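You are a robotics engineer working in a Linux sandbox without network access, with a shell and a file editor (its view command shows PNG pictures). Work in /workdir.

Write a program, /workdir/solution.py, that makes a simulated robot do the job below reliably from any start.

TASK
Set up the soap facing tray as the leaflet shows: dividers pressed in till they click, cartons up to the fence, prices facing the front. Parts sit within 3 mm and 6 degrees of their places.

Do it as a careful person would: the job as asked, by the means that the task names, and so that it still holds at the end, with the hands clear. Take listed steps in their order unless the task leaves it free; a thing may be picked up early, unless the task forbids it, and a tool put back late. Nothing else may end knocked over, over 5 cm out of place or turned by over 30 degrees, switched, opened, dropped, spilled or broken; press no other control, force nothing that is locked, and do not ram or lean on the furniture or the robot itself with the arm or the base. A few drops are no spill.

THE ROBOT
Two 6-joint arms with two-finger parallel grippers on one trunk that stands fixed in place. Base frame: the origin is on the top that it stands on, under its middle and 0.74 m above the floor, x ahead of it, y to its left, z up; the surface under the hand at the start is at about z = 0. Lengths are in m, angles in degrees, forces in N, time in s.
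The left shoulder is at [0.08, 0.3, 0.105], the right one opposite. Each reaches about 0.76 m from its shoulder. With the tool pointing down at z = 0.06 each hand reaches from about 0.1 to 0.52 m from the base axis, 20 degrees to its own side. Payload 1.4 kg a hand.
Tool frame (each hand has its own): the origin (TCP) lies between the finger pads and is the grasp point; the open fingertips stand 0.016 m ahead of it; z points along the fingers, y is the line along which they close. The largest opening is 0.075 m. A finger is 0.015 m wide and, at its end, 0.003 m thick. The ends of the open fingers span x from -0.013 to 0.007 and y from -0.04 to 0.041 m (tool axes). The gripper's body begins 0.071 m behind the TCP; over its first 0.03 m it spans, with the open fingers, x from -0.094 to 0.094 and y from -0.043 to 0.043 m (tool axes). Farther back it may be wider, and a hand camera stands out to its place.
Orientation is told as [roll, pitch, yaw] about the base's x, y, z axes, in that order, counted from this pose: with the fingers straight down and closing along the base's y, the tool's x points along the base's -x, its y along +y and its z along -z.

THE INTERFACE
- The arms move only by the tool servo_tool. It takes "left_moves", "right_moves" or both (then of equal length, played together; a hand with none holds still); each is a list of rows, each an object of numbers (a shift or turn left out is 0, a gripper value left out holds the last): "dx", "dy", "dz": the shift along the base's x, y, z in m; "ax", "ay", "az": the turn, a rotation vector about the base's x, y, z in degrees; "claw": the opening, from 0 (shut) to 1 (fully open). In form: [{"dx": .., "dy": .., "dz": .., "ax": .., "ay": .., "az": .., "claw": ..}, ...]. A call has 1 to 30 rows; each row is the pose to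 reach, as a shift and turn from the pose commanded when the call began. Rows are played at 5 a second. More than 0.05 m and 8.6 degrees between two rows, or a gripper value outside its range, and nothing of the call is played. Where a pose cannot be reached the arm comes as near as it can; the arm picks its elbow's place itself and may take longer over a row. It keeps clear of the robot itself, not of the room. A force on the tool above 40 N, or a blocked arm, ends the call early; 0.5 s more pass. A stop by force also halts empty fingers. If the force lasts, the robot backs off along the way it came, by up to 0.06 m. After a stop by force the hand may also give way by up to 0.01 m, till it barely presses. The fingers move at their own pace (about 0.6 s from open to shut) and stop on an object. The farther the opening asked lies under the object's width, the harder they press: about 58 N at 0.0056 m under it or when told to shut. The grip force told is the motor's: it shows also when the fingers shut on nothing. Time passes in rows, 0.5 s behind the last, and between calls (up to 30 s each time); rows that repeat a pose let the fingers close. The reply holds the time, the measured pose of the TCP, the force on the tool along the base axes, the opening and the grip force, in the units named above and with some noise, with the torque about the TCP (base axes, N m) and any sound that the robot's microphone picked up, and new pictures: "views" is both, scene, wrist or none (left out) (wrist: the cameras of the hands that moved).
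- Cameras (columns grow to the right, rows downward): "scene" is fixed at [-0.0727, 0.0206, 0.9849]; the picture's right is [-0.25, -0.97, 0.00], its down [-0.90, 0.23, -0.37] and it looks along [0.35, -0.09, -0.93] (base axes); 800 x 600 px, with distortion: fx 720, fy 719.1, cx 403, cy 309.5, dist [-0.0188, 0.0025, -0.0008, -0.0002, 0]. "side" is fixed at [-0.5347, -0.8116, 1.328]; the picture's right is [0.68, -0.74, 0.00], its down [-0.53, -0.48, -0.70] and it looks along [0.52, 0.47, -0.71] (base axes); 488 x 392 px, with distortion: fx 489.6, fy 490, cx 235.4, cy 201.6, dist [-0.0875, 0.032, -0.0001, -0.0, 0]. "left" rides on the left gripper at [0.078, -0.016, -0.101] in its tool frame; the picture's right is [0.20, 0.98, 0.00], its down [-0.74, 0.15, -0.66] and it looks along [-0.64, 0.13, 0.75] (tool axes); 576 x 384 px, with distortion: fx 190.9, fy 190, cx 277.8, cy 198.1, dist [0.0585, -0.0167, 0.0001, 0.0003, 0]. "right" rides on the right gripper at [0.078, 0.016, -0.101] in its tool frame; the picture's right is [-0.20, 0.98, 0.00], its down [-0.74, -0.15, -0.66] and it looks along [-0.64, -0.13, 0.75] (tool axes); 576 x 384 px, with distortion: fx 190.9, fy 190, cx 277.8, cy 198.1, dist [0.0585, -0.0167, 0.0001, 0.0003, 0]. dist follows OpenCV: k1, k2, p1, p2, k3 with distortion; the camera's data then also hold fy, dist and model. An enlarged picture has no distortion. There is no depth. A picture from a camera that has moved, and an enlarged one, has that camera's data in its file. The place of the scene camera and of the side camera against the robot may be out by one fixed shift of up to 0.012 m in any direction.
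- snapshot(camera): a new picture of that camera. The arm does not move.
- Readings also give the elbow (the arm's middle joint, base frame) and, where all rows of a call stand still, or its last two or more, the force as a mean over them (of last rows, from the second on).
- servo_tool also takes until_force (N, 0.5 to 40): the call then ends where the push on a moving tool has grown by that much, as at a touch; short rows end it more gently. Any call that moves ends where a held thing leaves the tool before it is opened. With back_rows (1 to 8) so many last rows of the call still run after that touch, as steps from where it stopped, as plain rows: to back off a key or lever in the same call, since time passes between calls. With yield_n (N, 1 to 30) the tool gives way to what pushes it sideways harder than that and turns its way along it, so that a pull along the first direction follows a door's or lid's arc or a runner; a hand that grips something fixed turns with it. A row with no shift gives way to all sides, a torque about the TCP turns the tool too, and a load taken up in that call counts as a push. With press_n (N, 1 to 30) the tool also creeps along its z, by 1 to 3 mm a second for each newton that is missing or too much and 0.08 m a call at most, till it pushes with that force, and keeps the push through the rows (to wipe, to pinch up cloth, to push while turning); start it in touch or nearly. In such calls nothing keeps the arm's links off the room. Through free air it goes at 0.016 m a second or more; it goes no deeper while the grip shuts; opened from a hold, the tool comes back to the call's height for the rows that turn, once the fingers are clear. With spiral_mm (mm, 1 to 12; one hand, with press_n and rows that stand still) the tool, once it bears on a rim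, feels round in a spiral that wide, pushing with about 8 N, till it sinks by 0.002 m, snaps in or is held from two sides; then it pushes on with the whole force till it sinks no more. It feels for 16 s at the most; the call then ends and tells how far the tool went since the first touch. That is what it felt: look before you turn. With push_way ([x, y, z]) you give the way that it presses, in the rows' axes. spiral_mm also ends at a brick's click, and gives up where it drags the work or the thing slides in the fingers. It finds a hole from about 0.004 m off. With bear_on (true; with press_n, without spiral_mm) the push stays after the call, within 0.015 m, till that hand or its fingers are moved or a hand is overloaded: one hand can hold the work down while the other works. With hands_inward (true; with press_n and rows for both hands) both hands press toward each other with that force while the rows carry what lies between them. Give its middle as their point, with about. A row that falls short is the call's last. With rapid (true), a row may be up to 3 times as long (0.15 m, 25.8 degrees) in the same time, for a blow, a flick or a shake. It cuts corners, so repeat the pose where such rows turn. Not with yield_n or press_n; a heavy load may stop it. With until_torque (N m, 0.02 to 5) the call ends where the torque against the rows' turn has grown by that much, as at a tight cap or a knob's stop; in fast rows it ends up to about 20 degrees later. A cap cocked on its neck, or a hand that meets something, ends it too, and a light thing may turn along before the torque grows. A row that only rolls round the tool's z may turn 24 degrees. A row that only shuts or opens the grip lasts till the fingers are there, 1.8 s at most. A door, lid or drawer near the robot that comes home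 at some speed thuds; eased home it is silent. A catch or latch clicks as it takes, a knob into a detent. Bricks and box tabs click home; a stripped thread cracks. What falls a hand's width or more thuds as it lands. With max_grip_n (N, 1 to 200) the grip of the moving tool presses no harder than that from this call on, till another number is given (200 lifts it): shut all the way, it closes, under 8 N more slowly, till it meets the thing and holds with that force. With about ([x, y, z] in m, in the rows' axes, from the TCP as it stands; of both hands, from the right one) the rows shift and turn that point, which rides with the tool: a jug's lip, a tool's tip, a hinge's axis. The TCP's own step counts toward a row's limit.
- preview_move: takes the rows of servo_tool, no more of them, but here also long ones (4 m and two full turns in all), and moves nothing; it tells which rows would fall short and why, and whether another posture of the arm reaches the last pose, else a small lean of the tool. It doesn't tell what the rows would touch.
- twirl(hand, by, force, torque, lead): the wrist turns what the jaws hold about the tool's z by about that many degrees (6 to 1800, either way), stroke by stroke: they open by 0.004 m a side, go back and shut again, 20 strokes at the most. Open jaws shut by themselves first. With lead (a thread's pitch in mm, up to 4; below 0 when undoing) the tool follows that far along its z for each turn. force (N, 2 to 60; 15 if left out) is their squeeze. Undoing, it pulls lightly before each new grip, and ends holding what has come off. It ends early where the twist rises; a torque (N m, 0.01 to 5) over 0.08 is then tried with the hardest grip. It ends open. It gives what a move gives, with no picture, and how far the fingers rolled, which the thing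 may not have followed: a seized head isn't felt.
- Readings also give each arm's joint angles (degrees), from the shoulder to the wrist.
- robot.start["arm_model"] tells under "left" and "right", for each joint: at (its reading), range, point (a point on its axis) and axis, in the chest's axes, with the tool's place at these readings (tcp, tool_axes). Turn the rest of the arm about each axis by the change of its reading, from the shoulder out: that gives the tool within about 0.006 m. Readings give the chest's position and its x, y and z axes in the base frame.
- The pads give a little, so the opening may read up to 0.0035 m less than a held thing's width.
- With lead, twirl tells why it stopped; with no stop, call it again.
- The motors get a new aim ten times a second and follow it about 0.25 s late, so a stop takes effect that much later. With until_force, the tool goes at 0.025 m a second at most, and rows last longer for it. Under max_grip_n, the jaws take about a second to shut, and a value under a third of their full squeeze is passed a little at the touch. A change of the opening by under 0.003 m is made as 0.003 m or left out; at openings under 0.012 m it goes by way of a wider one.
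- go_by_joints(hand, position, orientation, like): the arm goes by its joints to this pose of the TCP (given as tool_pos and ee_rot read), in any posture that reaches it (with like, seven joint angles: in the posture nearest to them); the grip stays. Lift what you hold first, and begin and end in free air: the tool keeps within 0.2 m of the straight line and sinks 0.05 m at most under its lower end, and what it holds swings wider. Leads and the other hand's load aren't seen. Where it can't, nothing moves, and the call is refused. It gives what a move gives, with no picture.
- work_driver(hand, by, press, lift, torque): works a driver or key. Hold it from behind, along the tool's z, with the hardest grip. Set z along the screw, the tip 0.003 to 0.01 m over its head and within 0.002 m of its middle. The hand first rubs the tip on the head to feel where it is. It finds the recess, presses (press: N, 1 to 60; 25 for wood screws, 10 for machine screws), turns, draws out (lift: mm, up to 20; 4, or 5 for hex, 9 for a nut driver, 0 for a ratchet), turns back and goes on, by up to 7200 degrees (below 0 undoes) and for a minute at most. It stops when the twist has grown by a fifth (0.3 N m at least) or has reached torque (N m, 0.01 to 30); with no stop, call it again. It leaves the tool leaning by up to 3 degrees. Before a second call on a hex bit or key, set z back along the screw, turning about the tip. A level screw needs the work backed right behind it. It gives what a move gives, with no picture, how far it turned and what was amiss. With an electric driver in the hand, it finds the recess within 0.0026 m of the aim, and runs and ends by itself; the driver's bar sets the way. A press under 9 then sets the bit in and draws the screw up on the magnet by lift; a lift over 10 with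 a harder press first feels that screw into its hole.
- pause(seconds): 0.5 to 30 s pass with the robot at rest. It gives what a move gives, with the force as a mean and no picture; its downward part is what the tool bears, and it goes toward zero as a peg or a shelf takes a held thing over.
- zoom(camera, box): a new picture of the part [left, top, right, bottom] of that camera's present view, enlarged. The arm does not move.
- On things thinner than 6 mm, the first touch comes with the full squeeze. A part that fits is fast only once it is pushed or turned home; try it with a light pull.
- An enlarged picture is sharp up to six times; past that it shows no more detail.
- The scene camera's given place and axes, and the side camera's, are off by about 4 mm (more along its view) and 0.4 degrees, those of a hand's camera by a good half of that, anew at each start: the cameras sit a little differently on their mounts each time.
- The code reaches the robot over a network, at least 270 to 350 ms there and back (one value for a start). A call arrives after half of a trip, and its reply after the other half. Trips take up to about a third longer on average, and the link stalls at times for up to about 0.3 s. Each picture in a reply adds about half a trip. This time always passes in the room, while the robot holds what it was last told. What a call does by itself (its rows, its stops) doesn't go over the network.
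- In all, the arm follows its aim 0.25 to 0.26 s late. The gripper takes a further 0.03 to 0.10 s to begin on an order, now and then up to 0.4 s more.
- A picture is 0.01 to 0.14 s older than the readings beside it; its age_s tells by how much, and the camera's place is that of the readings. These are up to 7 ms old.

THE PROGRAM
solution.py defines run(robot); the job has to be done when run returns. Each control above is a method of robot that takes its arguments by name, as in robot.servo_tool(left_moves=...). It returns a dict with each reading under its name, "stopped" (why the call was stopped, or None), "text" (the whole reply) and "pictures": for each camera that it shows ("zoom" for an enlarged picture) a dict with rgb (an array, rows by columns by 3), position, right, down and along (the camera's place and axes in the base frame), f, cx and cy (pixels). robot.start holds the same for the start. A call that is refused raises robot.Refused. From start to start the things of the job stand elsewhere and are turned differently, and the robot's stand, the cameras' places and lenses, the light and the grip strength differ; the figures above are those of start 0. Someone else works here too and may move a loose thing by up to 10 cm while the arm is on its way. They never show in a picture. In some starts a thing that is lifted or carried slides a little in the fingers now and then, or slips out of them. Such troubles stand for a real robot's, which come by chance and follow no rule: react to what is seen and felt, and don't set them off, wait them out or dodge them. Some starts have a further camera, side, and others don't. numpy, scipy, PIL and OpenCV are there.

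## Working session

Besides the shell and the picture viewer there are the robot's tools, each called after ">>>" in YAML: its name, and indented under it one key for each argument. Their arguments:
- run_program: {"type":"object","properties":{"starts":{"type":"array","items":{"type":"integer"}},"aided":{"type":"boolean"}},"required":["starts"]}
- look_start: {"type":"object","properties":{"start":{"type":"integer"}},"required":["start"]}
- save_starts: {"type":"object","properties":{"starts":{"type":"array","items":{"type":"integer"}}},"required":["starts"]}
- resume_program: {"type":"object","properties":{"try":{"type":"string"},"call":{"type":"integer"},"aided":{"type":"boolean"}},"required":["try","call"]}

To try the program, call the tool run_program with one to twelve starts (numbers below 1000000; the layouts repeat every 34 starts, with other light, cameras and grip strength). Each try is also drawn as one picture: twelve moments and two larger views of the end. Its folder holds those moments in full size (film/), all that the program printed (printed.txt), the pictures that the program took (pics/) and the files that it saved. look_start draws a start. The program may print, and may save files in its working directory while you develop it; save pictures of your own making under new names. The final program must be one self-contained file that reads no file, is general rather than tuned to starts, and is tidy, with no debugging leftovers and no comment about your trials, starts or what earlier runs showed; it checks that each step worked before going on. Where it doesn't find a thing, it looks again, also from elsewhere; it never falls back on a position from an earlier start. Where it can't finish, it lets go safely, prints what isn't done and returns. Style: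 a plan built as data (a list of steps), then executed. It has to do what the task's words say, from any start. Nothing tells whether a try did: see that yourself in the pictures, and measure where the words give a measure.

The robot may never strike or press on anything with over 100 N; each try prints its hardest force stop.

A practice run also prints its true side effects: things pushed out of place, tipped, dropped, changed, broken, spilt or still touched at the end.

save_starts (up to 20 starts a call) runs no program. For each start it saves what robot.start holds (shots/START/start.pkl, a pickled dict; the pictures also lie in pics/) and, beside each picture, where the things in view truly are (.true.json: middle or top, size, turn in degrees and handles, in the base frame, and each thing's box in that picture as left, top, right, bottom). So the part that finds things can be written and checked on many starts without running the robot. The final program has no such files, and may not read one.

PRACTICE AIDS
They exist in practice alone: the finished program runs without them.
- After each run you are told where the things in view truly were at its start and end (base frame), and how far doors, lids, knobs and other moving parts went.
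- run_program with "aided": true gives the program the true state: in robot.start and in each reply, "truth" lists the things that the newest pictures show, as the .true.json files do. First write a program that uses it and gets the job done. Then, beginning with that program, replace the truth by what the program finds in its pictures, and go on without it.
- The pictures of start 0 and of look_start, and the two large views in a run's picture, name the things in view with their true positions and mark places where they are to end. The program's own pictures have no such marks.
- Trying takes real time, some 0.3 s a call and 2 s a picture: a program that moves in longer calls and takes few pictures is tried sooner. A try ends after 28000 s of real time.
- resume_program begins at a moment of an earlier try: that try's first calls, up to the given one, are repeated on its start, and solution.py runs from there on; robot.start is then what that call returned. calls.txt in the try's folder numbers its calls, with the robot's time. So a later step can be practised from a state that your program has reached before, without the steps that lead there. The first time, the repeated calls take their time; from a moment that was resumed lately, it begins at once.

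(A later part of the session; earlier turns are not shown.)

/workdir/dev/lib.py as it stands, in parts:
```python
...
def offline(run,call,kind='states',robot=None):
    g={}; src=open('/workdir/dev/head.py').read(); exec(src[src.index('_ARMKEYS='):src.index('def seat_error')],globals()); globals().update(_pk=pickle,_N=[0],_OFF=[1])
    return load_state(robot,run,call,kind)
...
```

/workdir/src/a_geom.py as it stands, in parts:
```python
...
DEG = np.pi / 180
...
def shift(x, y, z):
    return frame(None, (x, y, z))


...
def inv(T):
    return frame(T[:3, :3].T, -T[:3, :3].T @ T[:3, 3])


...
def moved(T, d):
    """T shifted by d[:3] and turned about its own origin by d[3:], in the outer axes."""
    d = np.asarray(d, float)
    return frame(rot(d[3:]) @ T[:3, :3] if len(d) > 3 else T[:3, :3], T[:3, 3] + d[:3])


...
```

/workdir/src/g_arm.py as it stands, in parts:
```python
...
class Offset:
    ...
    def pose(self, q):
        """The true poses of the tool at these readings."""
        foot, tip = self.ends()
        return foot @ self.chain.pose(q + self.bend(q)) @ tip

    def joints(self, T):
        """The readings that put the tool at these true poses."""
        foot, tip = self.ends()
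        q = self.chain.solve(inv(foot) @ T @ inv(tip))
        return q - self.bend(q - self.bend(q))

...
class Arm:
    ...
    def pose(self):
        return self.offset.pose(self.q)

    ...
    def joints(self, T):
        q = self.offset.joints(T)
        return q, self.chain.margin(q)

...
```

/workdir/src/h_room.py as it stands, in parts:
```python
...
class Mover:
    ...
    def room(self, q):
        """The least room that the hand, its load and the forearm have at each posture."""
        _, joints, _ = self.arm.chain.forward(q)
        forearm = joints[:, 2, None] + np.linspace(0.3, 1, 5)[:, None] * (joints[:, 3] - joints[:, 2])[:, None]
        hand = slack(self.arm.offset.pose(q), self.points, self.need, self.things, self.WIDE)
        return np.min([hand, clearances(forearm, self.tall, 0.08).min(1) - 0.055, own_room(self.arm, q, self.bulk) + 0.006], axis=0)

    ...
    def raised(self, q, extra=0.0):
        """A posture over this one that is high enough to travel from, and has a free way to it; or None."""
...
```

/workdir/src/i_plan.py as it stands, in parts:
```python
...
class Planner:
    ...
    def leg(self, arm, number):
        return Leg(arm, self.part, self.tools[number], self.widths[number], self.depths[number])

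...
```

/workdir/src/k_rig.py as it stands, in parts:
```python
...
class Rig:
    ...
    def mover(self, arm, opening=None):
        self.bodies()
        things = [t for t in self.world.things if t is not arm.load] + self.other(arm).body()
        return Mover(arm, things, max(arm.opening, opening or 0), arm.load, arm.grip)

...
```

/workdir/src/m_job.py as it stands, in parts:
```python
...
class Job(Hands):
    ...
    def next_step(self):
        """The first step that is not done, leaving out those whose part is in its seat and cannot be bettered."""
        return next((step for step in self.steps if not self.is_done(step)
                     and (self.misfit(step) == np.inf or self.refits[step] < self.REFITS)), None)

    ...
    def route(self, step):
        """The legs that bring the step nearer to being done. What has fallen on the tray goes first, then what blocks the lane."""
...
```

```bash
cd /workdir; cat src/h_room.py; cat src/i_plan.py
```

```text
# ---------------------------------------------------------------- room to move

def skin(solids, spacing):
    """Points all over the solids' faces, their corners among them."""
    points = []
    for s in solids:
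        for triangle in s.corners[ConvexHull(s.corners).simplices]:
            n = int(2 * np.linalg.norm(triangle - np.roll(triangle, 1, 0), axis=1).max() / spacing) + 1
            points.append(np.array([(i, j, n - i - j) for i in range(n + 1) for j in range(n + 1 - i)]) @ triangle / n)
    points = np.vstack(points)
    return np.vstack([s.corners for s in solids] + [points[np.unique(np.floor(points / spacing), axis=0, return_index=True)[1]]])


@lru_cache(maxsize=None)
def hand_skin(sign, opening_mm):
    """Points on the hand, and the room that each needs: the farther from the fingertips, the more."""
    solids = hand_shape(sign, opening_mm).solids
    points = np.vstack([skin(solids[k:6:3], s * MM) for k, s in enumerate((4.5, 8, 12))] + [skin(solids[6:], 22 * MM)])
    return points, 0.05 * np.hypot(points[:, 0], points[:, 2] - 0.016) - 0.3 * MM


@lru_cache(maxsize=None)
def part_skin(name):
    return skin(SHAPES[name].solids, 9 * MM)


def clearances(points, things, limit):
    """How far each point is from the nearest thing (somewhat less off its corners), up to the limit."""
    flat = points.reshape(-1, 3)
    x, y, z = np.ascontiguousarray(flat.T)
    nearest, lo, hi = np.full(len(flat), limit), np.array([x.min(), y.min(), z.min()]), np.array([x.max(), y.max(), z.max()])
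    for thing in things:
        corners = thing.corners
        a, b = corners.min(0) - limit, corners.max(0) + limit
        if (a > hi).any() or (b < lo).any():
            continue
        near = np.flatnonzero((z < b[2]) & (x > a[0]) & (x < b[0]) & (y > a[1]) & (y < b[1]))
        local = np.ascontiguousarray(apply(inv(thing.pose), flat[near]).T)
        for s in thing.shape.solids if len(near) else ():
            a, b = s.corners.min(0) - limit, s.corners.max(0) + limit
            some = np.flatnonzero((local[0] > a[0]) & (local[0] < b[0]) & (local[1] > a[1]) & (local[1] < b[1]) & (local[2] < b[2]))
            away = (s.planes[:, :3] @ local[:, some] + s.planes[:, 3:]).max(0)
            nearest[near[some]] = np.minimum(nearest[near[some]], away)
    return nearest.reshape(points.shape[:-1])


def placed(poses, points):
    """The points at each of the poses."""
    return points @ poses[..., :3, :3].swapaxes(-1, -2) + poses[..., None, :3, 3]


def slack(poses, points, need, things, limit=0.02, table=True):
    """For each pose: the least room that the points have beyond their need."""
    if not poses.size:
        return np.zeros(poses.shape[:-2])
    points = placed(poses, points)
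    room = clearances(points, things, limit + need.max())
    return np.minimum(((np.minimum(room, points[..., 2] + 6 * MM - np.minimum(5 * need, 6 * MM).clip(0)) if table else room) - need).min(-1), limit)


def own_room(arm, q, points):
    """For each posture: how much farther the hand's points are from its own shoulder and upper arm than the robot insists on."""
    tool, joints, _ = arm.chain.forward(q)
    points, shoulder = placed(tool, points), joints[..., 1, None, :]
    rooms = []
    for end, least in ((shoulder * (1, 1, 0), 0.048), (joints[..., 2, None, :], 0.037)):
        link = end - shoulder
        along = (((points - shoulder) * link).sum(-1, keepdims=True) / (link ** 2).sum(-1, keepdims=True)).clip(0, 1)
        rooms.append(np.linalg.norm(points - shoulder - along * link, axis=-1).min(-1) - least)
    return np.minimum(*rooms)


FIXTURES = [Thing("fixtures", np.eye(4), Shape([s])) for s in (
    link_solid(0.01 * Z, Z, 0.055), box(770, 900, -900, 900, 0, 600, "unknown"),
    *(link_solid(np.array([0.06, y, 0]), np.array([0.06, y, 0.11]), 0.052) for y in (-0.3, 0.3)))]


class Mover:
    """Finds ways through free air for one hand, with its load, among things."""

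    HIGH = 0.105
    WIDE = 0.015

    def __init__(self, arm, things, opening, load=None, grip=None):
        self.arm, self.things = arm, things + FIXTURES
        self.points, self.need = hand_skin(arm.sign, round(opening / MM))
        self.bulk = self.points[self.points[:, 2] < -0.04]
        if load:
            held = apply(grip, part_skin(load.name))
            self.points, self.need = np.vstack([self.points, held]), np.r_[self.need, np.full(len(held), 2 * MM)]
        self.tall = [t for t in things if t.name in ("leaflet", "hand", "arm")] + FIXTURES[:2]

    def room(self, q):
        """The least room that the hand, its load and the forearm have at each posture."""
        _, joints, _ = self.arm.chain.forward(q)
        forearm = joints[:, 2, None] + np.linspace(0.3, 1, 5)[:, None] * (joints[:, 3] - joints[:, 2])[:, None]
        hand = slack(self.arm.offset.pose(q), self.points, self.need, self.things, self.WIDE)
        return np.min([hand, clearances(forearm, self.tall, 0.08).min(1) - 0.055, own_room(self.arm, q, self.bulk) + 0.006], axis=0)

    def is_clear(self, *postures, spare=1.5 * MM):
        """Whether the way by these postures is free. Near its ends it may be as narrow as they are."""
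        path = [postures[0]]
        for q in postures[1:]:
            path += list(np.linspace(path[-1], q, 3 + int(np.abs(q - path[-1]).max() / (3 * DEG)))[1:])
        path = np.array(path)
        along = np.r_[0, np.cumsum(np.linalg.norm(np.diff(self.arm.chain.pose(path)[:, :3, 3], axis=0), axis=1))]
        ends = self.room(path[[0, -1]]) - spare
        wanted = np.minimum((ends + 0.1 * (np.c_[along, along[-1] - along] - 0.02).clip(0)).min(1), 0.8 * self.WIDE - spare)
        return all((self.room(path[k::4]) >= wanted[k::4]).all() for k in (2, 0, 1, 3) if k < len(path))

    def raised(self, q, extra=0.0):
        """A posture over this one that is high enough to travel from, and has a free way to it; or None."""
        T = self.arm.offset.pose(q)
        out = unit((T[:3, 3] - self.arm.chain.points[0]) * (1, 1, 0))
        options = sorted((lean / 12 + abs(back) / 0.025, lean, back) for lean in range(0, 61, 6) for back in (0, 0.025, 0.05, 0.1, -0.04))
        poses = np.array([moved(T, np.r_[-back * out, cross(out, Z) * lean * DEG]) for _, lean, back in options])
        poses[:, 2, 3] += np.maximum(self.HIGH + extra - placed(poses, self.points)[..., 2].min(1), 0)
        postures, margin = self.arm.joints(poses)
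        fair = postures[margin > 2 * DEG][:12]
        return next((p for p, room in zip(fair, self.room(fair)) if room > 0.008 and self.is_clear(q, p)), None) if len(fair) else None

    def way(self, start, end):
        """Postures that lead from one high posture to another."""
        if self.is_clear(start, end):
            return [end]
        rng = np.random.default_rng(0)
        spread = np.array([0.15, 0.3, 0.25, 0.3, 0.25, 0.4]) * np.linspace(0.3, 1.6, 90)[:, None]
        for shares in ((0.5,), (0.15, 0.85)):
            vias = start + np.multiply.outer(shares, end - start)[None] + (rng.normal(size=(90, 6)) * spread - spread * (0, 0.7, 0, 0, 0, 0))[:, None]
            vias = np.clip(vias, self.arm.chain.least + 0.05, self.arm.chain.most - 0.05)
            for via in vias[self.room(vias.reshape(-1, 6)).reshape(90, -1).min(1) >= 0.9 * self.WIDE]:
                if self.is_clear(start, *via, end):
                    return [*via, end]
        raise Trouble(f"the {self.arm.side} arm finds no free way")

# ---------------------------------------------------------------- choosing grasps

# Ways to hold a part, in its own axes: the box that is held (mm), the way the fingers close, the way they come in
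# (and whether also from the other side), how deep they reach (mm), the places across (mm), and a price.
PLATE, BAR = ((-2, -46, -23), (2, 46, 23)), ((-120, -2, -12.5), (120, 2, 12.5))
PADDLE, LIP = ((-21, 52, -19.3), (21, 57, 27)), ((-13, -57, -27), (13, -50, -16.7))
BLOCK, CLIP = ((-25, -15, -36), (25, 15, 36)), ((-24, -5.2, -15.25), (24, 5.2, 15.25))
HOLDS = {
    "divider": [(PLATE, X, -Z, False, 25, (0, -24, 24), 0), (PLATE, X, Y, True, 24, (0,), 0.5), (PLATE, Z, X, True, 3.7, (0, -22, 22), 0.5)],
    "fence": [(BAR, Y, Z, True, 14, (0, -12, 12, -60, 60), 0), (BAR, Z, Y, True, 3.7, (0, -50, 50), 0.5)],
    "sled": [(PADDLE, X, -Z, False, 22, (0,), 0), (PADDLE, Y, -Z, False, 22, (0,), 0.2), (PADDLE, Y, X, True, 22, (6,), 0.5),
             (PADDLE, X, Y, True, 4.5, (0, 10), 1), (LIP, X, -Z, False, 9.5, (0,), 2.5)],
    "carton": [(BLOCK, X, Z, True, 24, (0,), 0), (BLOCK, Y, Z, True, 24, (0,), 0.1),
               (BLOCK, X, Y, True, 22, (0, -18, 18), 0.2), (BLOCK, Y, X, True, 24, (0, -18, 18), 0.2)],
    "ticket": [(CLIP, X, Y, True, 8.8, (0, -6, 6), 0), (CLIP, Y, -Z, False, 14, (0,), 0), (CLIP, X, -Z, False, 14, (0,), 0.4),
               (CLIP, Z, Y, True, 8.8, (0, -12, 12), 0.4)]}
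FINGER_OUTLINE = np.array([[5.5, 0, 16], [-6, 0, 16], [-26, 0, -8]]) * MM

# The turns that leave a part looking the same, and the ways in which it can be set down on the table.
ALIKE = {"divider": HALF_TURNS[:1], "fence": HALF_TURNS, "carton": HALF_TURNS[:1], "sled": [], "ticket": []}
STABLE = {"divider": [], "fence": [], "carton": [UPRIGHT], "sled": [UPRIGHT], "ticket": [ON_BACK]}
NO_ROUTE = np.inf, None


@lru_cache(maxsize=None)
def grasps(kind, eager):
    """All grasps of a kind of part: the tool's pose in its frame, the width held, the depth and the price.

    Eager ones also lie all along the part, and reach less deep."""
    found = []
    for span, close, inward, either, deep, usual, price in HOLDS[kind]:
        lo, hi = np.array(span) * MM
        across = np.abs(cross(close, inward))
        spare = (hi - lo) @ across / 2 / MM - 8
        holds = [(deep, place, price + 0.008 * abs(place)) for place in usual]
        holds += [(depth, place, price + 1 + 0.008 * abs(place)) for depth in {deep, min(deep, 9)} if eager
                  for place in np.linspace(-spare, spare, 2 * min(4, round(spare / 13)) + 1) * (spare > 6.5)]
        for way, (depth, place, cost), lean, y in product((inward, -inward)[:1 + either], holds, np.arange(-50, 51, 10) * DEG, (close, -close)):
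            z = rot(close * lean) @ way
            R = np.array([cross(y, z), y, z]).T
            sunk = depth * MM - (FINGER_OUTLINE @ R.T @ way).max()
            at = (lo + hi) / 2 + way * (sunk - (hi - lo) / 2) + across * (place * MM + (z @ across) / (z @ way) * (sunk - depth * MM / 2))
            found.append((frame(R, at), (hi - lo) @ close, depth * MM, cost))
    return found


class Leg:
    """One hand's share in moving a part: its grasp, how it takes the part, and where it brings it."""

    def __init__(self, arm, part, tool, width, depth):
        self.arm, self.part, self.tool, self.width, self.depth = arm, part, tool, width, depth
        self.gap = self.rise_in = self.rise_out = self.to = self.holder = None
        self.is_last = self.in_place = False


def opened(width, gap):
    return float(np.clip(width + 2 * gap, 0.012, Arm.FULL))


def cheapest(*routes):
    return min(routes, key=lambda route: route[0], default=NO_ROUTE)


def is_near(pose, seat):
    """Whether a part stands in its seat but for a small shift or turn."""
    d = gap(seat, pose)
    return norm(d[:2]) < 0.012 and abs(d[2]) < 0.002 and norm(d[3:]) < 10 * DEG


class Planner:
    """Finds how to get a part to its goal: in one hand, from hand to hand, or by way of a place to set it down.

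    A route is a price and the legs to go next. An eager planner also takes a part where there is hardly room for that."""

    GAPS, RELEASE = (0.009, 0.0055, 0.0028), 0.0035

    def __init__(self, arms, things, clutter, tried, part, goal, eager=False):
        self.arms, self.clutter, self.tried, self.part, self.eager = arms, clutter, tried, part, eager
        self.things = [t for t in things if t is not part]
        held = [(inv(arm.grip), arm.leg.width, arm.leg.depth, 0) for arm in arms if arm.load is part]
        self.tools, self.widths, self.depths, self.prices = (np.array(column) for column in zip(*grasps(part.kind, eager), *held))
        self.goals = [goal] + [goal @ T for T in ALIKE[part.kind]]
        self.held, self.in_place = bool(held), not held and not part.astray and any(is_near(part.pose, g) for g in self.goals)
        self.rise_in, self.rise_out = (0.04, 0.04) if self.in_place else (self.rise(part.pose), self.rise(goal))

    def variant(self, part, goal, without=()):
        return Planner(self.arms, [t for t in self.things if t not in without], self.clutter, self.tried, part, goal)

    def rise(self, pose):
        """How far the part has to go straight up from a pose to be clear of its neighbours."""
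        heights = np.arange(0.03, 0.121, 0.006)
        tight = clearances(placed(lifted(pose, heights), part_skin(self.part.name)), self.things, 0.015).min(1) < 0.0135
        return heights[min(np.flatnonzero(tight).max(initial=-1) + 1, len(heights) - 1)]

    def stand(self, arm, pose, rise, gap, among=True):
        """The price of each grasp for coming straight down on the part at a pose; infinite where it cannot be done."""
        prices, tools, eager = np.full(len(self.tools), np.inf), pose @ self.tools, self.eager and pose is self.part.pose
        some = np.flatnonzero((tools[:, 2, 2] < -np.cos(56 * DEG)) & (np.abs(tools[:, 2, 1]) < (0.75 if eager else 0.42)) & among)
        if not len(some):
            return prices
        path = lifted(tools[some], np.linspace(0, rise, 4))
        ends, margin = arm.joints(path[:, ::3])
        margin = margin.min(1)
        for width in set(self.widths[some]):
            alike = (self.widths[some] == width) & (margin > 2.5 * DEG)
            points, need = hand_skin(arm.sign, round(opened(width, gap) / MM))
            own = slack(path[alike], points, need, [Thing(self.part.name, pose)], 0.006, False).min(1, initial=1)
            room = slack(path[alike], points, need, self.things + FIXTURES, 0.006).min(1, initial=1)
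            room = np.min([room, np.where((some[alike] == len(self.tools) - 1) & self.held, 1, own),
                           own_room(arm, ends[alike], points[points[:, 2] < -0.04]).min(1, initial=1) / 4], axis=0)
            lean = np.arccos(np.clip(-tools[some[alike], 2, 2], -1, 1))
            price = (0.3 * (lean / (30 * DEG)) ** 2 + 1.5 * np.exp(-margin[alike] / (5 * DEG)) + 1.5 * np.exp(-room.clip(0) / (1.5 * MM)) - room.clip(max=0) / MM
                     + self.clutter.price(placed(path[alike, 0], points[::5])))
            prices[some[alike]] = np.where(room > (-2.5 if eager else -0.3) * MM, price, np.inf)
        return prices

    def failed(self, arm, pose):
        """What each grasp costs more for being like one that has failed this hand at that place."""
        extra = np.zeros(len(self.tools))
        for other, kind, tool in self.tried:
            if other is arm and kind == self.part.kind:
                off = pose @ self.tools - tool
                extra += 1.2 * np.exp(-np.abs(off[:, :3, :3]).sum((1, 2)) ** 2 - (off[:, :3, 3] ** 2).sum(1) / 0.03 ** 2)
        return extra

    @cached_property
    def takes(self):
        """For each arm, gap and grasp: the price of taking the part where it is."""
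        if self.held:
            return {arm: np.where((np.arange(len(self.tools)) == len(self.tools) - 1) & (arm.load is self.part), 0, np.inf)[None]
                    for arm in self.arms}
        return {arm: np.array([self.stand(arm, self.part.pose, self.rise_in, gap) + 0.5 * k for k, gap in enumerate(self.GAPS[:2 + self.eager])])
                + self.prices + self.failed(arm, self.part.pose) for arm in self.arms}

    @cached_property
    def puts(self):
        """For each arm, goal and grasp: the price of putting the part there."""
        return {arm: np.array([self.stand(arm, goal, self.rise_out, self.RELEASE) + self.failed(arm, goal)
                               + (np.inf if self.in_place and not is_near(self.part.pose, goal) else 0) for goal in self.goals])
                for arm in self.arms}

    def leg(self, arm, number):
        return Leg(arm, self.part, self.tools[number], self.widths[number], self.depths[number])

    def first_leg(self, arm, number):
        leg = self.leg(arm, number)
        leg.gap, leg.rise_in = self.GAPS[self.takes[arm][:, number].argmin()], self.rise_in
        return leg

    def has_way_out(self, leg, pose, rise):
        """Whether the hand can get up from over the part at this pose, without the part and with it."""
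        q = leg.arm.joints(moved(pose @ leg.tool, Z * rise))[0]
        movers = (Mover(leg.arm, self.things + [Thing(self.part.name, pose)], opened(leg.width, self.RELEASE)),
                  Mover(leg.arm, self.things, leg.width, self.part, inv(leg.tool)))
        return all(mover.raised(q) is not None for mover in movers[:2 - self.in_place])

    def can_start(self, leg):
        return self.held or self.has_way_out(leg, self.part.pose, self.rise_in)

    def ends_at_goal(self, leg, number):
        leg.to, leg.rise_out = self.goals[self.puts[leg.arm][:, number].argmin()], self.rise_out
        leg.holder, leg.is_last = next(t for t in self.things if t.name == "tray"), True
        return self.has_way_out(leg, leg.to, leg.rise_out)

    @cached_property
    def direct(self):
        options = sorted((price, k, number) for k, arm in enumerate(self.arms)
                         for number, price in enumerate(self.takes[arm].min(0) + self.puts[arm].min(0)) if price < np.inf)
        for price, k, number in options[:8]:
            leg = self.first_leg(self.arms[k], number)
            leg.in_place = self.in_place
            if self.can_start(leg) and self.ends_at_goal(leg, number):
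                return price, [leg]
        return NO_ROUTE

    # -- by way of a place to set the part down

    def free_poses(self, rests, towards):
        """Ways to set the part on the table with room round it: for each turn, the best few places well apart."""
        spots = np.mgrid[0.13:0.52:0.015, -0.45:0.46:0.015, 0:1].reshape(3, -1).T
        room = np.minimum(clearances(spots + 0.004 * Z, self.things + FIXTURES, 0.05), self.clutter.distance(spots))
        spots, poses = spots[room > 0.026], []
        for rest, yaw in product(resting(self.part.name, *rests) if len(spots) else (), np.arange(0, 360, 30) * DEG):
            pose = turn(Z, yaw) @ rest
            points = spots[:, None] + apply(pose, part_skin(self.part.name)[::3]) * (1, 1, 0) + 0.004 * Z
            room = np.minimum(clearances(points, self.things + FIXTURES, 0.04), self.clutter.distance(points)).min(1)
            worth = np.where(room > 0.014, room - 0.08 * np.linalg.norm(spots[:, :2] - towards, axis=1), -np.inf)
            for _ in range(5):
                if worth.max() > -np.inf:
                    poses.append(moved(pose, spots[worth.argmax()]))
                    worth[np.linalg.norm(spots - spots[worth.argmax()], axis=1) < 0.09] = -np.inf
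        return poses

    def free_slots(self):
        """The poses that the part can have in empty slots, each with its holder."""
        slots = empty_slots(self.part.name, self.things + [self.part, Thing(self.part.name, self.goals[0])])
        return [(pose @ T, holder) for pose, holder in slots for T in [UPRIGHT] + ALIKE[self.part.kind]]

    def set_downs(self, places):
        """For each place that a hand can bring the part to: the price and the leg."""
        takes, routes = [self.takes[arm].min(0) for arm in self.arms], []
        for pose, holder in places:
            prices = np.array([p + self.failed(arm, pose) + self.stand(arm, pose, 0.036, self.RELEASE, p < p.min() + 1.5)
                               for arm, p in zip(self.arms, takes)])
            if prices.min() < np.inf:
                k, number = np.unravel_index(prices.argmin(), prices.shape)
                leg = self.first_leg(self.arms[k], number)
                leg.to, leg.holder = pose, holder
                routes.append((prices.min() + 1.5, [leg]))
        return routes

    def can_set_down(self, leg):
        leg.rise_out = self.rise(leg.to)
        return self.can_start(leg) and self.has_way_out(leg, leg.to, leg.rise_out)

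    @cached_property
    def stations(self):
        poses = self.free_poses(STABLE[self.part.kind], (0.28, self.goals[0][1, 3] / 2))
        return self.set_downs([(pose, None) for pose in poses] + self.free_slots())

    def by_station(self, then):
        """Sets the part down, so that it can go on from there "direct" or "hand_to_hand"."""
        def outlook(pose):
            puts = [self.puts[arm].min(0) for arm in self.arms]
            if then == "direct":
                return min((p + self.prices + self.stand(arm, pose, 0.036, self.GAPS[0], p < p.min() + 0.8)).min() for arm, p in zip(self.arms, puts))
            return min((self.prices + self.stand(arm, pose, 0.036, self.GAPS[0], (self.prices < 0.01) & (p.min() < np.inf))).min() + p.min()
                       for arm, p in zip(self.arms, puts[::-1]))

        best = NO_ROUTE
        options = sorted((price + outlook(legs[0].to), k) for k, (price, legs) in enumerate(self.stations))
        for hope, k in options[:8]:
            price, legs = self.stations[k]
            if hope + (0.3 if then == "direct" else 2.5) < best[0] and self.can_set_down(legs[0]):
                best = cheapest(best, (price + getattr(self.variant(Thing(self.part.name, legs[0].to), self.goals[0]), then)[0], legs))
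        return best

    def aside(self, rests, avoid=()):
        """Sets the part down anywhere that is well away from some places."""
        places = [(pose, None) for pose in self.free_poses(rests, self.part.place[:2])] + self.free_slots()
        routes = self.set_downs([(pose, holder) for pose, holder in places if all(norm(pose[:2, 3] - p[:2]) > 0.15 for p in avoid)])
        return next((route for route in sorted(routes, key=lambda route: route[0])[:12] if self.can_set_down(route[1][0])), NO_ROUTE)

    def put_away(self):
        """Frees the hand: sets its load down as it usually rests or, failing that, on a side that it can stand on."""
        route = self.aside(STABLE[self.part.kind])
        return route if route[1] else self.aside(SIX_SIDES)

    # -- from hand to hand

    def pair_room(self, giver, a, taker, b):
        """The least room between the two hands, while one comes in and the other backs off."""
        steps = np.array([shift(0, 0, -d) for d in (0, 0.012, 0.025, 0.045)])
        giving, taking = (round(opened(self.widths[k], 0.006) / MM) for k in (a, b))
        rooms = [slack(self.tools[k] @ steps, *hand_skin(arm.sign, opening), [Thing("hand", self.tools[j], hand_shape(other.sign, span))], 0.012, False)
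                 for arm, k, opening, other, j, span in ((taker, b, taking, giver, a, round(self.widths[a] / MM)),
                                                         (giver, a, giving, taker, b, round(self.widths[b] / MM)))]
        return np.min(rooms)

    def meeting(self, giving, taking):
        """The part's pose in the air at which both hands hold it most easily, and its price."""
        rng, best = np.random.default_rng(0), None
        for spread in (None, 0.25, 0.1):
            if spread is None:
                poses = np.tile(np.eye(4), (5000, 1, 1))
                poses[:, :3, :3] = Rotation.from_quat(rng.normal(size=(5000, 4))).as_matrix()
                poses[:, :3, 3] = rng.uniform((0.2, -0.15, 0.11), (0.4, 0.15, 0.22), (5000, 3))
            else:
                poses = np.array([moved(pose, rng.normal(size=6) * spread * (0.1, 0.1, 0.1, 1, 1, 1)) for pose in best for _ in range(100)] + list(best))
            prices = 5 * np.abs(poses[:, 2, 3] - 0.13)
            for leg in (giving, taking):
                q, margin = leg.arm.joints(np.stack([poses @ leg.tool, poses @ leg.tool @ shift(0, 0, -0.05)]))
                margin = margin.min(0)
                prices += np.exp(-(margin - 6 * DEG).clip(-0.5) / (8 * DEG)) + 0.2 * (q[0, :, 4] - np.pi / 2) ** 2 + 0.15 * q[0, :, 3] ** 2
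            order = np.argsort(prices)[:25]
            poses, prices = poses[order], prices[order]
            for leg in (giving, taking):
                tools = poses @ leg.tool
                mover = Mover(leg.arm, self.things, leg.width, self.part, inv(leg.tool))
                low = placed(tools, mover.points)[..., 2].min(1)
                prices += 60 * (mover.HIGH - low).clip(0) + 200 * (mover.WIDE - mover.room(leg.arm.joints(tools)[0]))
            best = poses[np.argsort(prices)[:5]]
        giver = giving.arm.body(giving.arm.joints(best[0] @ giving.tool)[0], giving.width)
        q, margin = taking.arm.joints(best[0] @ taking.tool @ shift(0, 0, -0.05))
        apart = Mover(taking.arm, giver, taking.width).room(q[None])[0]
        return best[0], prices.min() if apart > 0.008 and margin > 3 * DEG else np.inf

    @cached_property
    def hand_to_hand(self):
        options = []
        for giver, taker in (self.arms, self.arms[::-1]):
            takes, puts = self.takes[giver].min(0), self.puts[taker].min(0) + self.prices
            pairs = sorted((takes[a] + puts[b], a, b) for a in np.argsort(takes)[:60] for b in np.argsort(puts)[:60]
                           if takes[a] + puts[b] < np.inf and self.tools[a, :3, 2] @ self.tools[b, :3, 2] < np.cos(65 * DEG))
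            for price, a, b in pairs[:120]:
                room = self.pair_room(giver, a, taker, b)
                if room > 0:
                    options.append((price + 2 * np.exp(-room / (3 * MM)) + 1.5, len(options), giver, a, taker, b))
        best, failures = NO_ROUTE, {}
        for price, _, giver, a, taker, b in sorted(options):
            kin = (giver, *np.sign(np.rint(self.tools[[a, b], :3, 1])).ravel())
            if price + 0.5 > best[0] or failures.get(kin, 0) >= 3:
                continue
            failures[kin] = failures.get(kin, 0) + 1
            giving, taking = self.first_leg(giver, a), self.leg(taker, b)
            giving.to, extra = self.meeting(giving, taking)
            if price + extra < best[0] and extra < 4 and self.can_start(giving) and self.ends_at_goal(taking, b):
                best = price + extra, [giving, taking]
        return best

    # -- the choice

    def best(self):
        """The simplest route that is good enough, or else the cheapest."""
        best = self.direct
        for other, enough in ((lambda: self.by_station("direct"), 3.5), (lambda: self.hand_to_hand, 4.5),
                              (lambda: self.by_station("hand_to_hand"), 6.5)):
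            if best[0] > enough and not self.in_place:
                best = cheapest(best, other())
        return best

    def make_room(self, loose):
        """Moves a loose neighbour that keeps the hands from the part."""
        near = sorted((t for t in loose if t in self.things and norm(t.place - self.part.place) < 0.15), key=lambda t: norm(t.place - self.part.place))
        for count in (1, 2, 3):
            options = []
            for group in combinations(near[:4], count):
                freed = self.variant(self.part, self.goals[0], group)
                options.append((min(prices.min() for prices in freed.takes.values()), len(options), freed, group))
            for hope, _, freed, group in sorted(options)[:2]:
                price = freed.best()[0] if hope < 2 else np.inf
                for thing in group if price < np.inf else ():
                    around = Planner(self.arms, self.things + [self.part], self.clutter, self.tried, thing, moved(thing.pose, Z))
                    extra, legs = around.aside(STABLE[thing.kind], [self.part.place])
                    if legs:
                        return price + count * extra, legs
        return NO_ROUTE

    def route(self, loose):
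        best = self.best()
        if best[0] > 6.5 and not self.held and not self.eager:
            best = cheapest(best, self.make_room(loose))
        return self.put_away() if best[0] == np.inf and self.held else best
```

```bash
cd /workdir; for r in 022_start2 022_start9 023_start4; do echo $r; grep -E "seated .*(carton|ticket)" runs/$r/trace.txt | tail -9 | cut -c1-150; grep RESULT runs/$r/trace.txt | tail -9; done
```

```text
022_start2
[799]    seated pink carton 0.98 0.2 [ 0.   0.1 -4.9]  true [-70.1   3.9  50. ] tilt 0 est-true [ 0.2  0.7 -0. ]
[799]    seated pink carton 1.0 0.2 [-0.  -0.2  0. ]  true [-70.6 -29.1  50. ] tilt 0 est-true [ 0.2  0.5 -0. ]
[799]    seated pink ticket 0.45 0.2 [ 0.1  0.1 -5.6]  true [-70.2 -50.1  40. ] tilt 0 est-true [ 0.7 -1.7  0. ]
[799]    seated green carton 0.98 0.2 [0.  0.  1.7]  true [ -0.6 -29.   50. ] tilt 0 est-true [0.1 0.  0. ]
[799]    seated green carton 0.97 0.2 [ 0.1  0.1 13.7]  true [ 1.  1. 50.] tilt 0 est-true [-0.3  1.3  0. ]
[799]    seated green ticket 0.45 0.2 [-0.  -0.  -0.3]  true [ -2.2 -50.   40. ] tilt 0 est-true [ 0.9 -0.8 -0. ]
[799]    seated yellow carton 0.85 0.2 [-0.1 -0.2  9.2]  true [ 70.5 -30.9  50. ] tilt 0 est-true [0.2 1.1 0. ]
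[799]    seated yellow ticket 0.41 0.2 [ 0.2 -0.   5.6]  true [ 69.8 -50.9  40. ] tilt 0 est-true [ 0.9 -1.1  0. ]
[799]    seated yellow carton 0.71 0.2 [-1.3  0.6 20.2]  true [70.   1.1 50. ] tilt 0 est-true [0.  1.4 0. ]
[430] RESULT green ticket False [0. 0. 0. 0. 0. 0.]
[450] RESULT green ticket False [-0.7 -0.   0.   0.   0.   0. ]
[503] RESULT yellow ticket False [-0. -0.  0.  0.  0.  0.]
[540] RESULT pink carton False [ 1.3 -0.3  0.  -0.  -0.  17.8]
[578] RESULT green carton False [ 0.1 -0.8  0.  -0.  -0.   6.7]
[615] RESULT yellow carton False [-0.3  0.2  0.  -0.  -0.  18.2]
[678] RESULT pink carton False [-0.6  0.1  0.  -0.  -0.  -1.8]
[725] RESULT green carton False [ 0.9  0.1  0.  -0.  -0.   1.1]
[793] RESULT yellow carton False [ 0.6  0.4  0.  -0.  -0.  -3. ]
022_start9
[1116]    seated pink carton 0.94 0.2 [0.  0.  0.4]  true [-70.4   1.5  50. ] tilt 0 est-true [ 0.2  1.1 -0. ]
[1116]    seated pink carton 1.0 0.2 [0. 0. 0.]  true [-69.5 -30.5  50. ] tilt 0 est-true [ 0.2  1.4 -0. ]
[1116]    seated pink ticket None 0.2 [-0.5 -0.2  5.6]  true [-68.5 -51.5  40. ] tilt 1 est-true [-0.6  1.  -0. ]
[1116]    seated green carton 0.8 0.2 [-0.  -0.   8.2]  true [-0.2  2.  50. ] tilt 0 est-true [-0.1  0.1 -0. ]
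[1116]    seated green carton 0.97 0.2 [ 0.  -0.  -2.4]  true [  1.8 -30.   50. ] tilt 0 est-true [-0.3  0.6 -0. ]
[1116]    seated green ticket None 0.2 [-0.4 -0.  -1. ]  true [  1.7 -51.1  40. ] tilt 1 est-true [-1.1  0.7 -0. ]
[1116]    seated yellow carton 0.56 0.2 [-0.6  1.2  9.8]  true [70.1  2.5 50. ] tilt 0 est-true [ 0.3 -0.8  0. ]
[1116]    seated yellow carton 0.74 0.2 [-0.1  0.1 11. ]  true [ 71.1 -30.6  50. ] tilt 0 est-true [-0.3  0.4  0. ]
[1116]    seated yellow ticket None 0.2 [-1.  -0.1 13.3]  true [ 71.  -50.7  40. ] tilt 1 est-true [-0.4  0.1  0. ]
[813] RESULT yellow ticket False [0.5 0.  0.  0.  0.  0. ]
[851] RESULT pink carton False [-1.1 -0.   0.   0.   0.   5. ]
[883] RESULT green carton False [-0.1 -0.7  0.  -0.  -0.  -9.3]
[922] RESULT green carton False [ 0.7 -0.2  0.   0.  -0.   0.4]
[950] RESULT yellow carton False [-0.4 -0.7  0.   0.   0.   6.4]
[990] RESULT pink carton False [ 1.1 -0.4  0.   0.   0.   1.5]
[1035] RESULT green carton False [  0.1  -0.4   0.   -0.   -0.  -10.3]
[1070] RESULT yellow carton False [ 0.2 -0.3  0.   0.   0.   0.1]
[1112] RESULT yellow carton False [-1.5  1.   0.  -0.  -0.  -1.9]
023_start4
[912]    seated pink carton 0.99 0.2 [-0.1  0.  -0.2]  true [-70.5 -28.3  50. ] tilt 0 est-true [ 0.2  0.1 -0. ]
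[912]    seated pink carton 0.87 0.2 [-0.1  0.1 -2.4]  true [-70.1   3.7  50. ] tilt 0 est-true [ 0.1 -0.1 -0. ]
[912]    seated pink ticket 0.62 0.2 [ 0.1  0.1 -9.1]  true [-68.1 -50.3  40. ] tilt 1 est-true [-0.4 -0.2 -0. ]
[912]    seated green carton 1.0 0.2 [-0.1  0.  -1.6]  true [ -0.5 -28.   50. ] tilt 0 est-true [-0.  -0.3  0. ]
[912]    seated green ticket 0.44 0.2 [-0.  -0.   0.3]  true [ -0.1 -50.   40. ] tilt 1 est-true [ 0.2  0.5 -0. ]
[912]    seated green carton 0.93 0.2 [-0.   0.1  7.7]  true [-0.1  3.  50. ] tilt 0 est-true [-0.3 -0.2  0. ]
[912]    seated yellow carton 0.97 0.2 [  0.3  -0.5 -11.1]  true [69.9  3.3 50. ] tilt 0 est-true [0.5 0.  0. ]
[912]    seated yellow carton 0.98 0.2 [ 0.4 -0.1  1.4]  true [ 68.6 -29.7  50. ] tilt 0 est-true [ 0.5  0.7 -0. ]
[912]    seated yellow ticket 0.54 0.2 [-0.   0.   0.3]  true [ 70.9 -49.7  40. ] tilt 1 est-true [ 0.2 -0.4 -0. ]
[652] RESULT yellow ticket False [0.5 0.  0.  0.  0.  0. ]
[684] RESULT pink carton False [-0.  -0.8  0.   0.  -0.   0.2]
[707] RESULT pink carton False [ 0.3  0.3  0.   0.  -0.   7.3]
[743] RESULT green carton False [ 0.8 -0.9  0.   0.  -0.   1.4]
[776] RESULT yellow carton False [ 0.6  0.1  0.  -0.   0.  -3.2]
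[817] RESULT pink carton False [ 0.8 -0.7  0.  -0.   0.  -1.1]
[849] RESULT green carton False [ 1.  -0.1  0.  -0.   0.  -8.9]
[885] RESULT yellow carton False [ -0.4  -0.4   0.   -0.    0.  -10.3]
[909] RESULT yellow carton False [ 0.   0.4  0.  -0.   0.  -1.2]
```

```bash
cd /workdir; cat dev/t_route.py; cat src/d_kin.py | sed -n 1,80p; ls runs/023_start3/states runs/023_start4/states | tr '\n' ' '
```

```text
from fake import *
run,call,*step=sys.argv[1].split(); J=offline(run,int(call),robot=Replay); step=J.next_step(); print(step)
t0=time.time()
try: J.route(step)
except Trouble as t: print(t)
print(round(time.time()-t0),'s')

# ---------------------------------------------------------------- arm geometry

TOOL_DOWN = np.diag([-1.0, 1.0, -1.0])


def signed_angle(a, b, axis):
    return np.arctan2(cross(a, b) @ axis, b @ a - (a @ axis) * (b @ axis))


def turns(axis, angles):
    """Rotation matrices about one axis."""
    K, angles = cross(np.eye(3), axis), np.asarray(angles)[..., None, None]
    return np.eye(3) + np.sin(angles) * K + (1 - np.cos(angles)) * (K @ K)


class Chain:
    """An arm's joints: a turntable, three parallel pitch joints, and a wrist of two crossing joints."""

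    def __init__(self, start, side):
        model = start["arm_model"][side]
        chest = frame(np.array(start["chest axes"], float).T, start["chest position"])
        self.used = [k for k, (lo, hi) in enumerate(model["range"]) if hi > lo]
        self.at = np.array(model["at"])[self.used] * DEG
        self.lo, self.hi = np.array(model["range"])[self.used].T * DEG
        self.points = apply(chest, np.array(model["point"])[self.used])
        self.axes = unit(np.array(model["axis"])[self.used] @ chest[:3, :3].T)
        u, _, vt = np.linalg.svd(np.array(model["tool_axes"], float).T)
        self.tool = chest @ frame(u @ vt, model["tcp"])
        self.ahead = unit(cross(self.axes[1], Z))
        wrist = self.points[5] + self.axes[5] * ((self.points[4] - self.points[5]) @ self.axes[5])
        self.wrist = apply(inv(self.tool), wrist)
        self.flat = [complex((p - self.points[0]) @ self.ahead, p[2]) for p in (*self.points[1:4], wrist)]
        straight = self.at[2] + np.angle((self.flat[2] - self.flat[1]) / (self.flat[1] - self.flat[0]))
        self.least, self.most = self.lo.copy(), self.hi.copy()
        self.least[2], self.least[4], self.most[4] = straight + 10 * DEG, 15 * DEG, 165 * DEG

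    def forward(self, q):
        """The tool's pose, and a point and the axis of each joint; for one posture or many."""
        q = np.asarray(q)
        R, p, points, axes = np.broadcast_to(np.eye(3), q.shape[:-1] + (3, 3)), np.zeros(q.shape[:-1] + (3,)), [], []
        for k, (point, axis) in enumerate(zip(self.points, self.axes)):
            points.append(R @ point + p)
            axes.append(R @ axis)
            R = R @ turns(axis, q[..., k] - self.at[k])
            p = points[-1] - R @ point
        T = np.zeros(q.shape[:-1] + (4, 4))
        T[..., :3, :3], T[..., :3, 3], T[..., 3, 3] = R, p, 1
        return T @ self.tool, np.stack(points, -2), np.stack(axes, -2)

    def pose(self, q):
        return self.forward(q)[0]

    def jacobian(self, q):
        T, points, axes = self.forward(q)
        return np.c_[cross(axes, T[:3, 3] - points), axes].T

    def solve(self, T):
        """The joint angles for tool poses, with the elbow up. Out of reach, the arm is straight."""
        wrist = T[..., :3, :3] @ self.wrist + T[..., :3, 3] - self.points[0] * (1, 1, 0)
        swing = wrap(np.arctan2(wrist[..., 1], wrist[..., 0]) - heading(self.ahead))
        R = turns(Z, -swing) @ T[..., :3, :3]
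        side, z0 = self.axes[1], self.tool[:3, 2]
        pitch = signed_angle(z0, R[..., 2], side)
        shoulder, elbow, knuckle, centre = self.flat
        reach = np.hypot(wrist[..., 0], wrist[..., 1]) + 1j * wrist[..., 2] + (knuckle - centre) * np.exp(-1j * pitch) - shoulder
        a, b, d = abs(elbow - shoulder), abs(knuckle - elbow), np.abs(reach)
        upper = a * reach / d * np.exp(1j * np.arccos(np.clip((a * a + d * d - b * b) / (2 * a * d), -1, 1)))
        first, second = -np.angle(upper / (elbow - shoulder)), -np.angle((reach - upper) / (knuckle - elbow))
        R = turns(side, -pitch) @ R
        lean = signed_angle(z0, R[..., 2], self.axes[4])
        roll = signed_angle(self.tool[:3, 0], (turns(self.axes[4], -lean) @ R)[..., 0], self.axes[5])
        q = self.at + np.stack([swing * self.axes[0, 2], first, second - first, pitch - second, lean, roll], -1)
        middle = (self.lo + self.hi) / 2
        return middle + wrap(q - middle)

    def margin(self, q):
        """How far the nearest joint is from the end of its useful range."""
        return np.minimum(q - self.least, self.most - q).min(-1)

runs/023_start3/states: 132.pkl 165.pkl 203.pkl 250.pkl 283.pkl 321.pkl 35.pkl 372.pkl 438.pkl 491.pkl 566.pkl 587.pkl 639.pkl 665.pkl 705.pkl 73.pkl 736.pkl 748.pkl 750.pkl 766.pkl 797.pkl 827.pkl 99.pkl start.pkl  runs/023_start4/states: 111.pkl 146.pkl 175.pkl 259.pkl 311.pkl 330.pkl 38.pkl 380.pkl 419.pkl 499.pkl 520.pkl 538.pkl 589.pkl 638.pkl 658.pkl 688.pkl 712.pkl 748.pkl 779.pkl 80.pkl 821.pkl 853.pkl 889.pkl start.pkl 
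```

```bash
cd /workdir/dev; export OMP_NUM_THREADS=1; cat > /tmp/t1.py <<'EOF'
import sys; sys.path.insert(0,'/workdir/dev')
from fake import *
J=offline('023_start3',748,robot=Replay); step=J.next_step(); legs=J.route(step); leg=legs[-1]; arm=leg.arm
print(step,leg.rise_out)
holder=leg.holder; local=inv(holder.pose)@leg.to
for behind,h in ((0,leg.rise_out),(0,leg.rise_out+.004),(.01,leg.rise_out),(.01,leg.rise_out+.004)):
    T=holder.pose@shift(0,behind,h)@local@inv(arm.grip)
    q,m=arm.joints(T); mv=J.mover(arm); r=mv.raised(q)
    print(behind,h,np.round(q/DEG,1),round(m/DEG,1),None if r is None else np.round(r/DEG,1), mv.room(q[None]))
print(np.round(arm.chain.least/DEG),np.round(arm.chain.most/DEG))
J=offline('023_start4',38,robot=Replay); step=J.next_step(); legs=J.route(step); leg=legs[-1]; arm=leg.arm
print(step,leg.rise_out,leg.depth)
for h in (0,.02,.039,.05,.06):
    q,m=arm.joints(moved(leg.to@leg.tool,Z*h)); print(h,np.round(q/DEG,1),round(m/DEG,1))
EOF
python /tmp/t1.py; grep -n -B1 -A6 "^7[2-5] " ../runs/023_start4/texts.txt | cut -c1-420 | head -20
```

```text
('pink ticket', (-70, -49.4, 40)) 0.03
71-71 servo_tool {'left_moves': 4} time_s: 145.2 | left_tool_pos: [0.386, -0.1267, 0.0527] | left_ee_rot: [-1.7, -29.3, 3.1] | left_contact_force: [-5.8, 7.2, 13.9] | left_torque: [-0.07, -0.39, -0.07] | left_gripper_width: 0.0029 | left_grip_force: 56.4 | left_joint angles: [56.3, 55.6, 0.0, 40.1, 66.9, 114.0, 55.3] | left_elbow: [0.1921, 0.102, 0.2541] | right_tool_pos: [-0.0061, -0.5373, 0.2485] | right_ee_rot: [-
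72:72 servo_tool {'left_moves': 4} time_s: 146.8 | left_tool_pos: [0.3865, -0.1271, 0.0513] | left_ee_rot: [-1.4, -29.9, 3.2] | left_contact_force: [-3.9, 4.1, 16.3] | left_torque: [-0.3, -0.48, -0.09] | left_gripper_width: 0.0031 | left_grip_force: 56.0 | left_joint angles: [56.5, 55.8, 0.0, 40.1, 66.7, 114.7, 55.5] | left_elbow: [0.192, 0.1009, 0.253] | right_tool_pos: [-0.0061, -0.5372, 0.2485] | right_ee_rot: [-0
73:73 servo_tool {'left_moves': 3} time_s: 148.4 | left_tool_pos: [0.3899, -0.1266, 0.057] | left_ee_rot: [-1.9, -30.6, 3.9] | left_contact_force: [4.5, -10.5, 4.3] | left_torque: [-0.25, 0.06, 0.06] | left_gripper_width: 0.0031 | left_grip_force: 55.3 | left_joint angles: [56.4, 55.5, 0.0, 39.6, 66.8, 115.2, 55.7] | left_elbow: [0.1919, 0.1021, 0.2549] | right_tool_pos: [-0.0061, -0.5372, 0.2485] | right_ee_rot: [-0
74:74 servo_tool {'left_moves': 1} time_s: 149.5 | left_tool_pos: [0.3898, -0.1265, 0.0572] | left_ee_rot: [-1.9, -30.7, 4.0] | left_contact_force: [1.8, -4.5, 0.1] | left_torque: [-0.27, -0.17, -0.05] | left_gripper_width: 0.0031 | left_grip_force: 55.8 | left_joint angles: [56.4, 55.4, 0.0, 39.7, 66.8, 115.2, 55.7] | left_elbow: [0.191, 0.1032, 0.2551] | right_tool_pos: [-0.0061, -0.5372, 0.2485] | right_ee_rot: [-
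75:75 servo_tool {'left_moves': 2, 'max_grip_n': 200} time_s: 150.8 | left_tool_pos: [0.3901, -0.1262, 0.0568] | left_ee_rot: [-1.9, -30.6, 4.0] | left_contact_force: [-2.9, 3.3, -2.1] | left_mean force: [-2.92, 4.49, -1.7] | left_torque: [0.0, 0.02, 0.0] | left_gripper_width: 0.012 | left_grip_force: 0.1 | left_joint angles: [56.3, 55.4, 0.0, 39.7, 66.8, 115.2, 55.7] | left_elbow: [0.1919, 0.103, 0.255] | right_tool
76-76 servo_tool {'left_moves': 8} time_s: 153.2 | left_tool_pos: [0.3708, -0.1277, 0.0953] | left_ee_rot: [-2.5, -30.9, 4.2] | left_contact_force: [-2.5, 7.3, -1.7] | left_torque: [-0.08, -0.02, -0.03] | left_gripper_width: 0.012 | left_grip_force: 0.1 | left_joint angles: [58.2, 54.3, 0.0, 32.9, 75.0, 115.8, 57.7] | left_elbow: [0.1829, 0.1008, 0.259] | right_tool_pos: [-0.0061, -0.5372, 0.2485] | right_ee_rot: [-0
77-77 servo_tool {'left_moves': 5} time_s: 155.2 | left_tool_pos: [0.372, -0.1288, 0.1364] | left_ee_rot: [-9.5, -34.3, 8.0] | left_contact_force: [7.0, -12.3, 4.5] | left_torque: [0.06, 0.09, -0.06] | left_gripper_width: 0.012 | left_grip_force: 0.1 | left_joint angles: [58.3, 45.8, 0.0, 40.6, 68.9, 116.3, 57.6] | left_elbow: [0.1699, 0.1221, 0.289] | right_tool_pos: [-0.0061, -0.5371, 0.2485] | right_ee_rot: [-0.2,
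78-78 servo_tool {'left_moves': 30} time_s: 162.1 | left_tool_pos: [0.2584, 0.5805, 0.2471] | left_ee_rot: [-1.9, -30.3, 74.0] | left_contact_force: [3.0, 0.7, 2.9] | left_torque: [0.02, 0.01, 0.13] | left_gripper_width: 0.012 | left_grip_force: 0.1 | left_joint angles: [-52.8, 3.3, 0.0, 75.0, 72.6, 98.8, 18.4] | left_elbow: [0.081, 0.328, 0.3689] | right_tool_pos: [-0.0059, -0.5371, 0.2487] | right_ee_rot: [-0.2, -2
79-79 servo_tool {'left_moves': 11} time_s: 165.2 | left_tool_pos: [-0.0059, 0.5399, 0.2528] | left_ee_rot: [0.1, -31.0, 105.2] | left_contact_force: [0.0, 2.9, 2.0] | left_torque: [0.0, 0.0, 0.06] | left_gripper_width: 0.012 | left_grip_force: 0.1 | left_joint angles: [-105.3, -17.1, 0.0, 91.4, 74.6, 90.0, -0.1] | left_elbow: [0.0751, 0.245, 0.3572] | right_tool_pos: [-0.0059, -0.5371, 0.2487] | right_ee_rot: [-0.2,
80-80 snapshot {'camera': 'scene'} taken
81-81 servo_tool {'left_moves': 20} time_s: 171.4 | left_tool_pos: [0.2398, 0.2458, 0.1276] | left_ee_rot: [-3.1, -22.0, 23.8] | left_contact_force: [2.2, 1.2, 2.0] | left_torque: [-0.02, 0.1, -0.13] | left_gripper_width: 0.0221 | left_grip_force: 0.1 | left_joint angles: [19.3, -29.0, 0.0, 125.4, 65.0, 102.5, 40.4] | left_elbow: [-0.0419, 0.3359, 0.336] | right_tool_pos: [-0.0059, -0.537, 0.2487] | right_ee_rot: [-0Traceback (most recent call last):
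  File "/tmp/t1.py", line 5, in <module>
    holder=leg.holder; local=inv(holder.pose)@leg.to
                                 ^^^^^^^^^^^
AttributeError: 'NoneType' object has no attribute 'pose'
```

```bash
cd /workdir/dev; export OMP_NUM_THREADS=1; sed -i "s/J=offline('023_start3',748,robot=Replay); step=J.next_step()/J=offline('023_start3',748,robot=Replay); step=('pink carton', (-70, 3.4, 50))/" /tmp/t1.py; python /tmp/t1.py
```

```text
('pink carton', (-70, 3.4, 50)) 0.08999999999999998
0 0.08999999999999998 [ 52.   44.   33.1  80.7 114.4  47.9] 7.3 [ 51.9  44.3  32.4  81.2 114.4  47.9] [0.01]
0 0.09399999999999999 [ 51.9  45.3  29.8  82.8 114.4  47.9] 5.2 [ 51.9  45.3  29.8  82.8 114.4  47.9] [0.01]
0.01 0.08999999999999998 [ 50.9  47.4  26.9  83.1 114.1  46.8] 3.2 [ 50.9  47.9  25.8  83.8 114.1  46.8] [0.01]
0.01 0.09399999999999999 [ 50.9  49.8  21.4  86.3 114.1  46.8] -2.3 [ 51.1  35.3  49.   67.1 114.7  46.9] [0.01]
[-148.  -88.   24.  -88.   15. -118.] [173. 118. 175.  88. 165. 118.]
('divider', (105, 3.4, 33)) 0.036 0.025
0 [ 55.6  51.2  48.3  59.9 113.6  54.5] 24.5
0.02 [ 55.6  52.1  42.2  65.1 113.6  54.5] 18.4
0.039 [ 55.6  54.   34.1  71.2 113.6  54.5] 10.4
0.05 [ 55.6  56.3  27.1  75.9 113.6  54.5] 3.3
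0.06 [ 55.6  62.   13.4  83.9 113.6  54.5] -10.4
```

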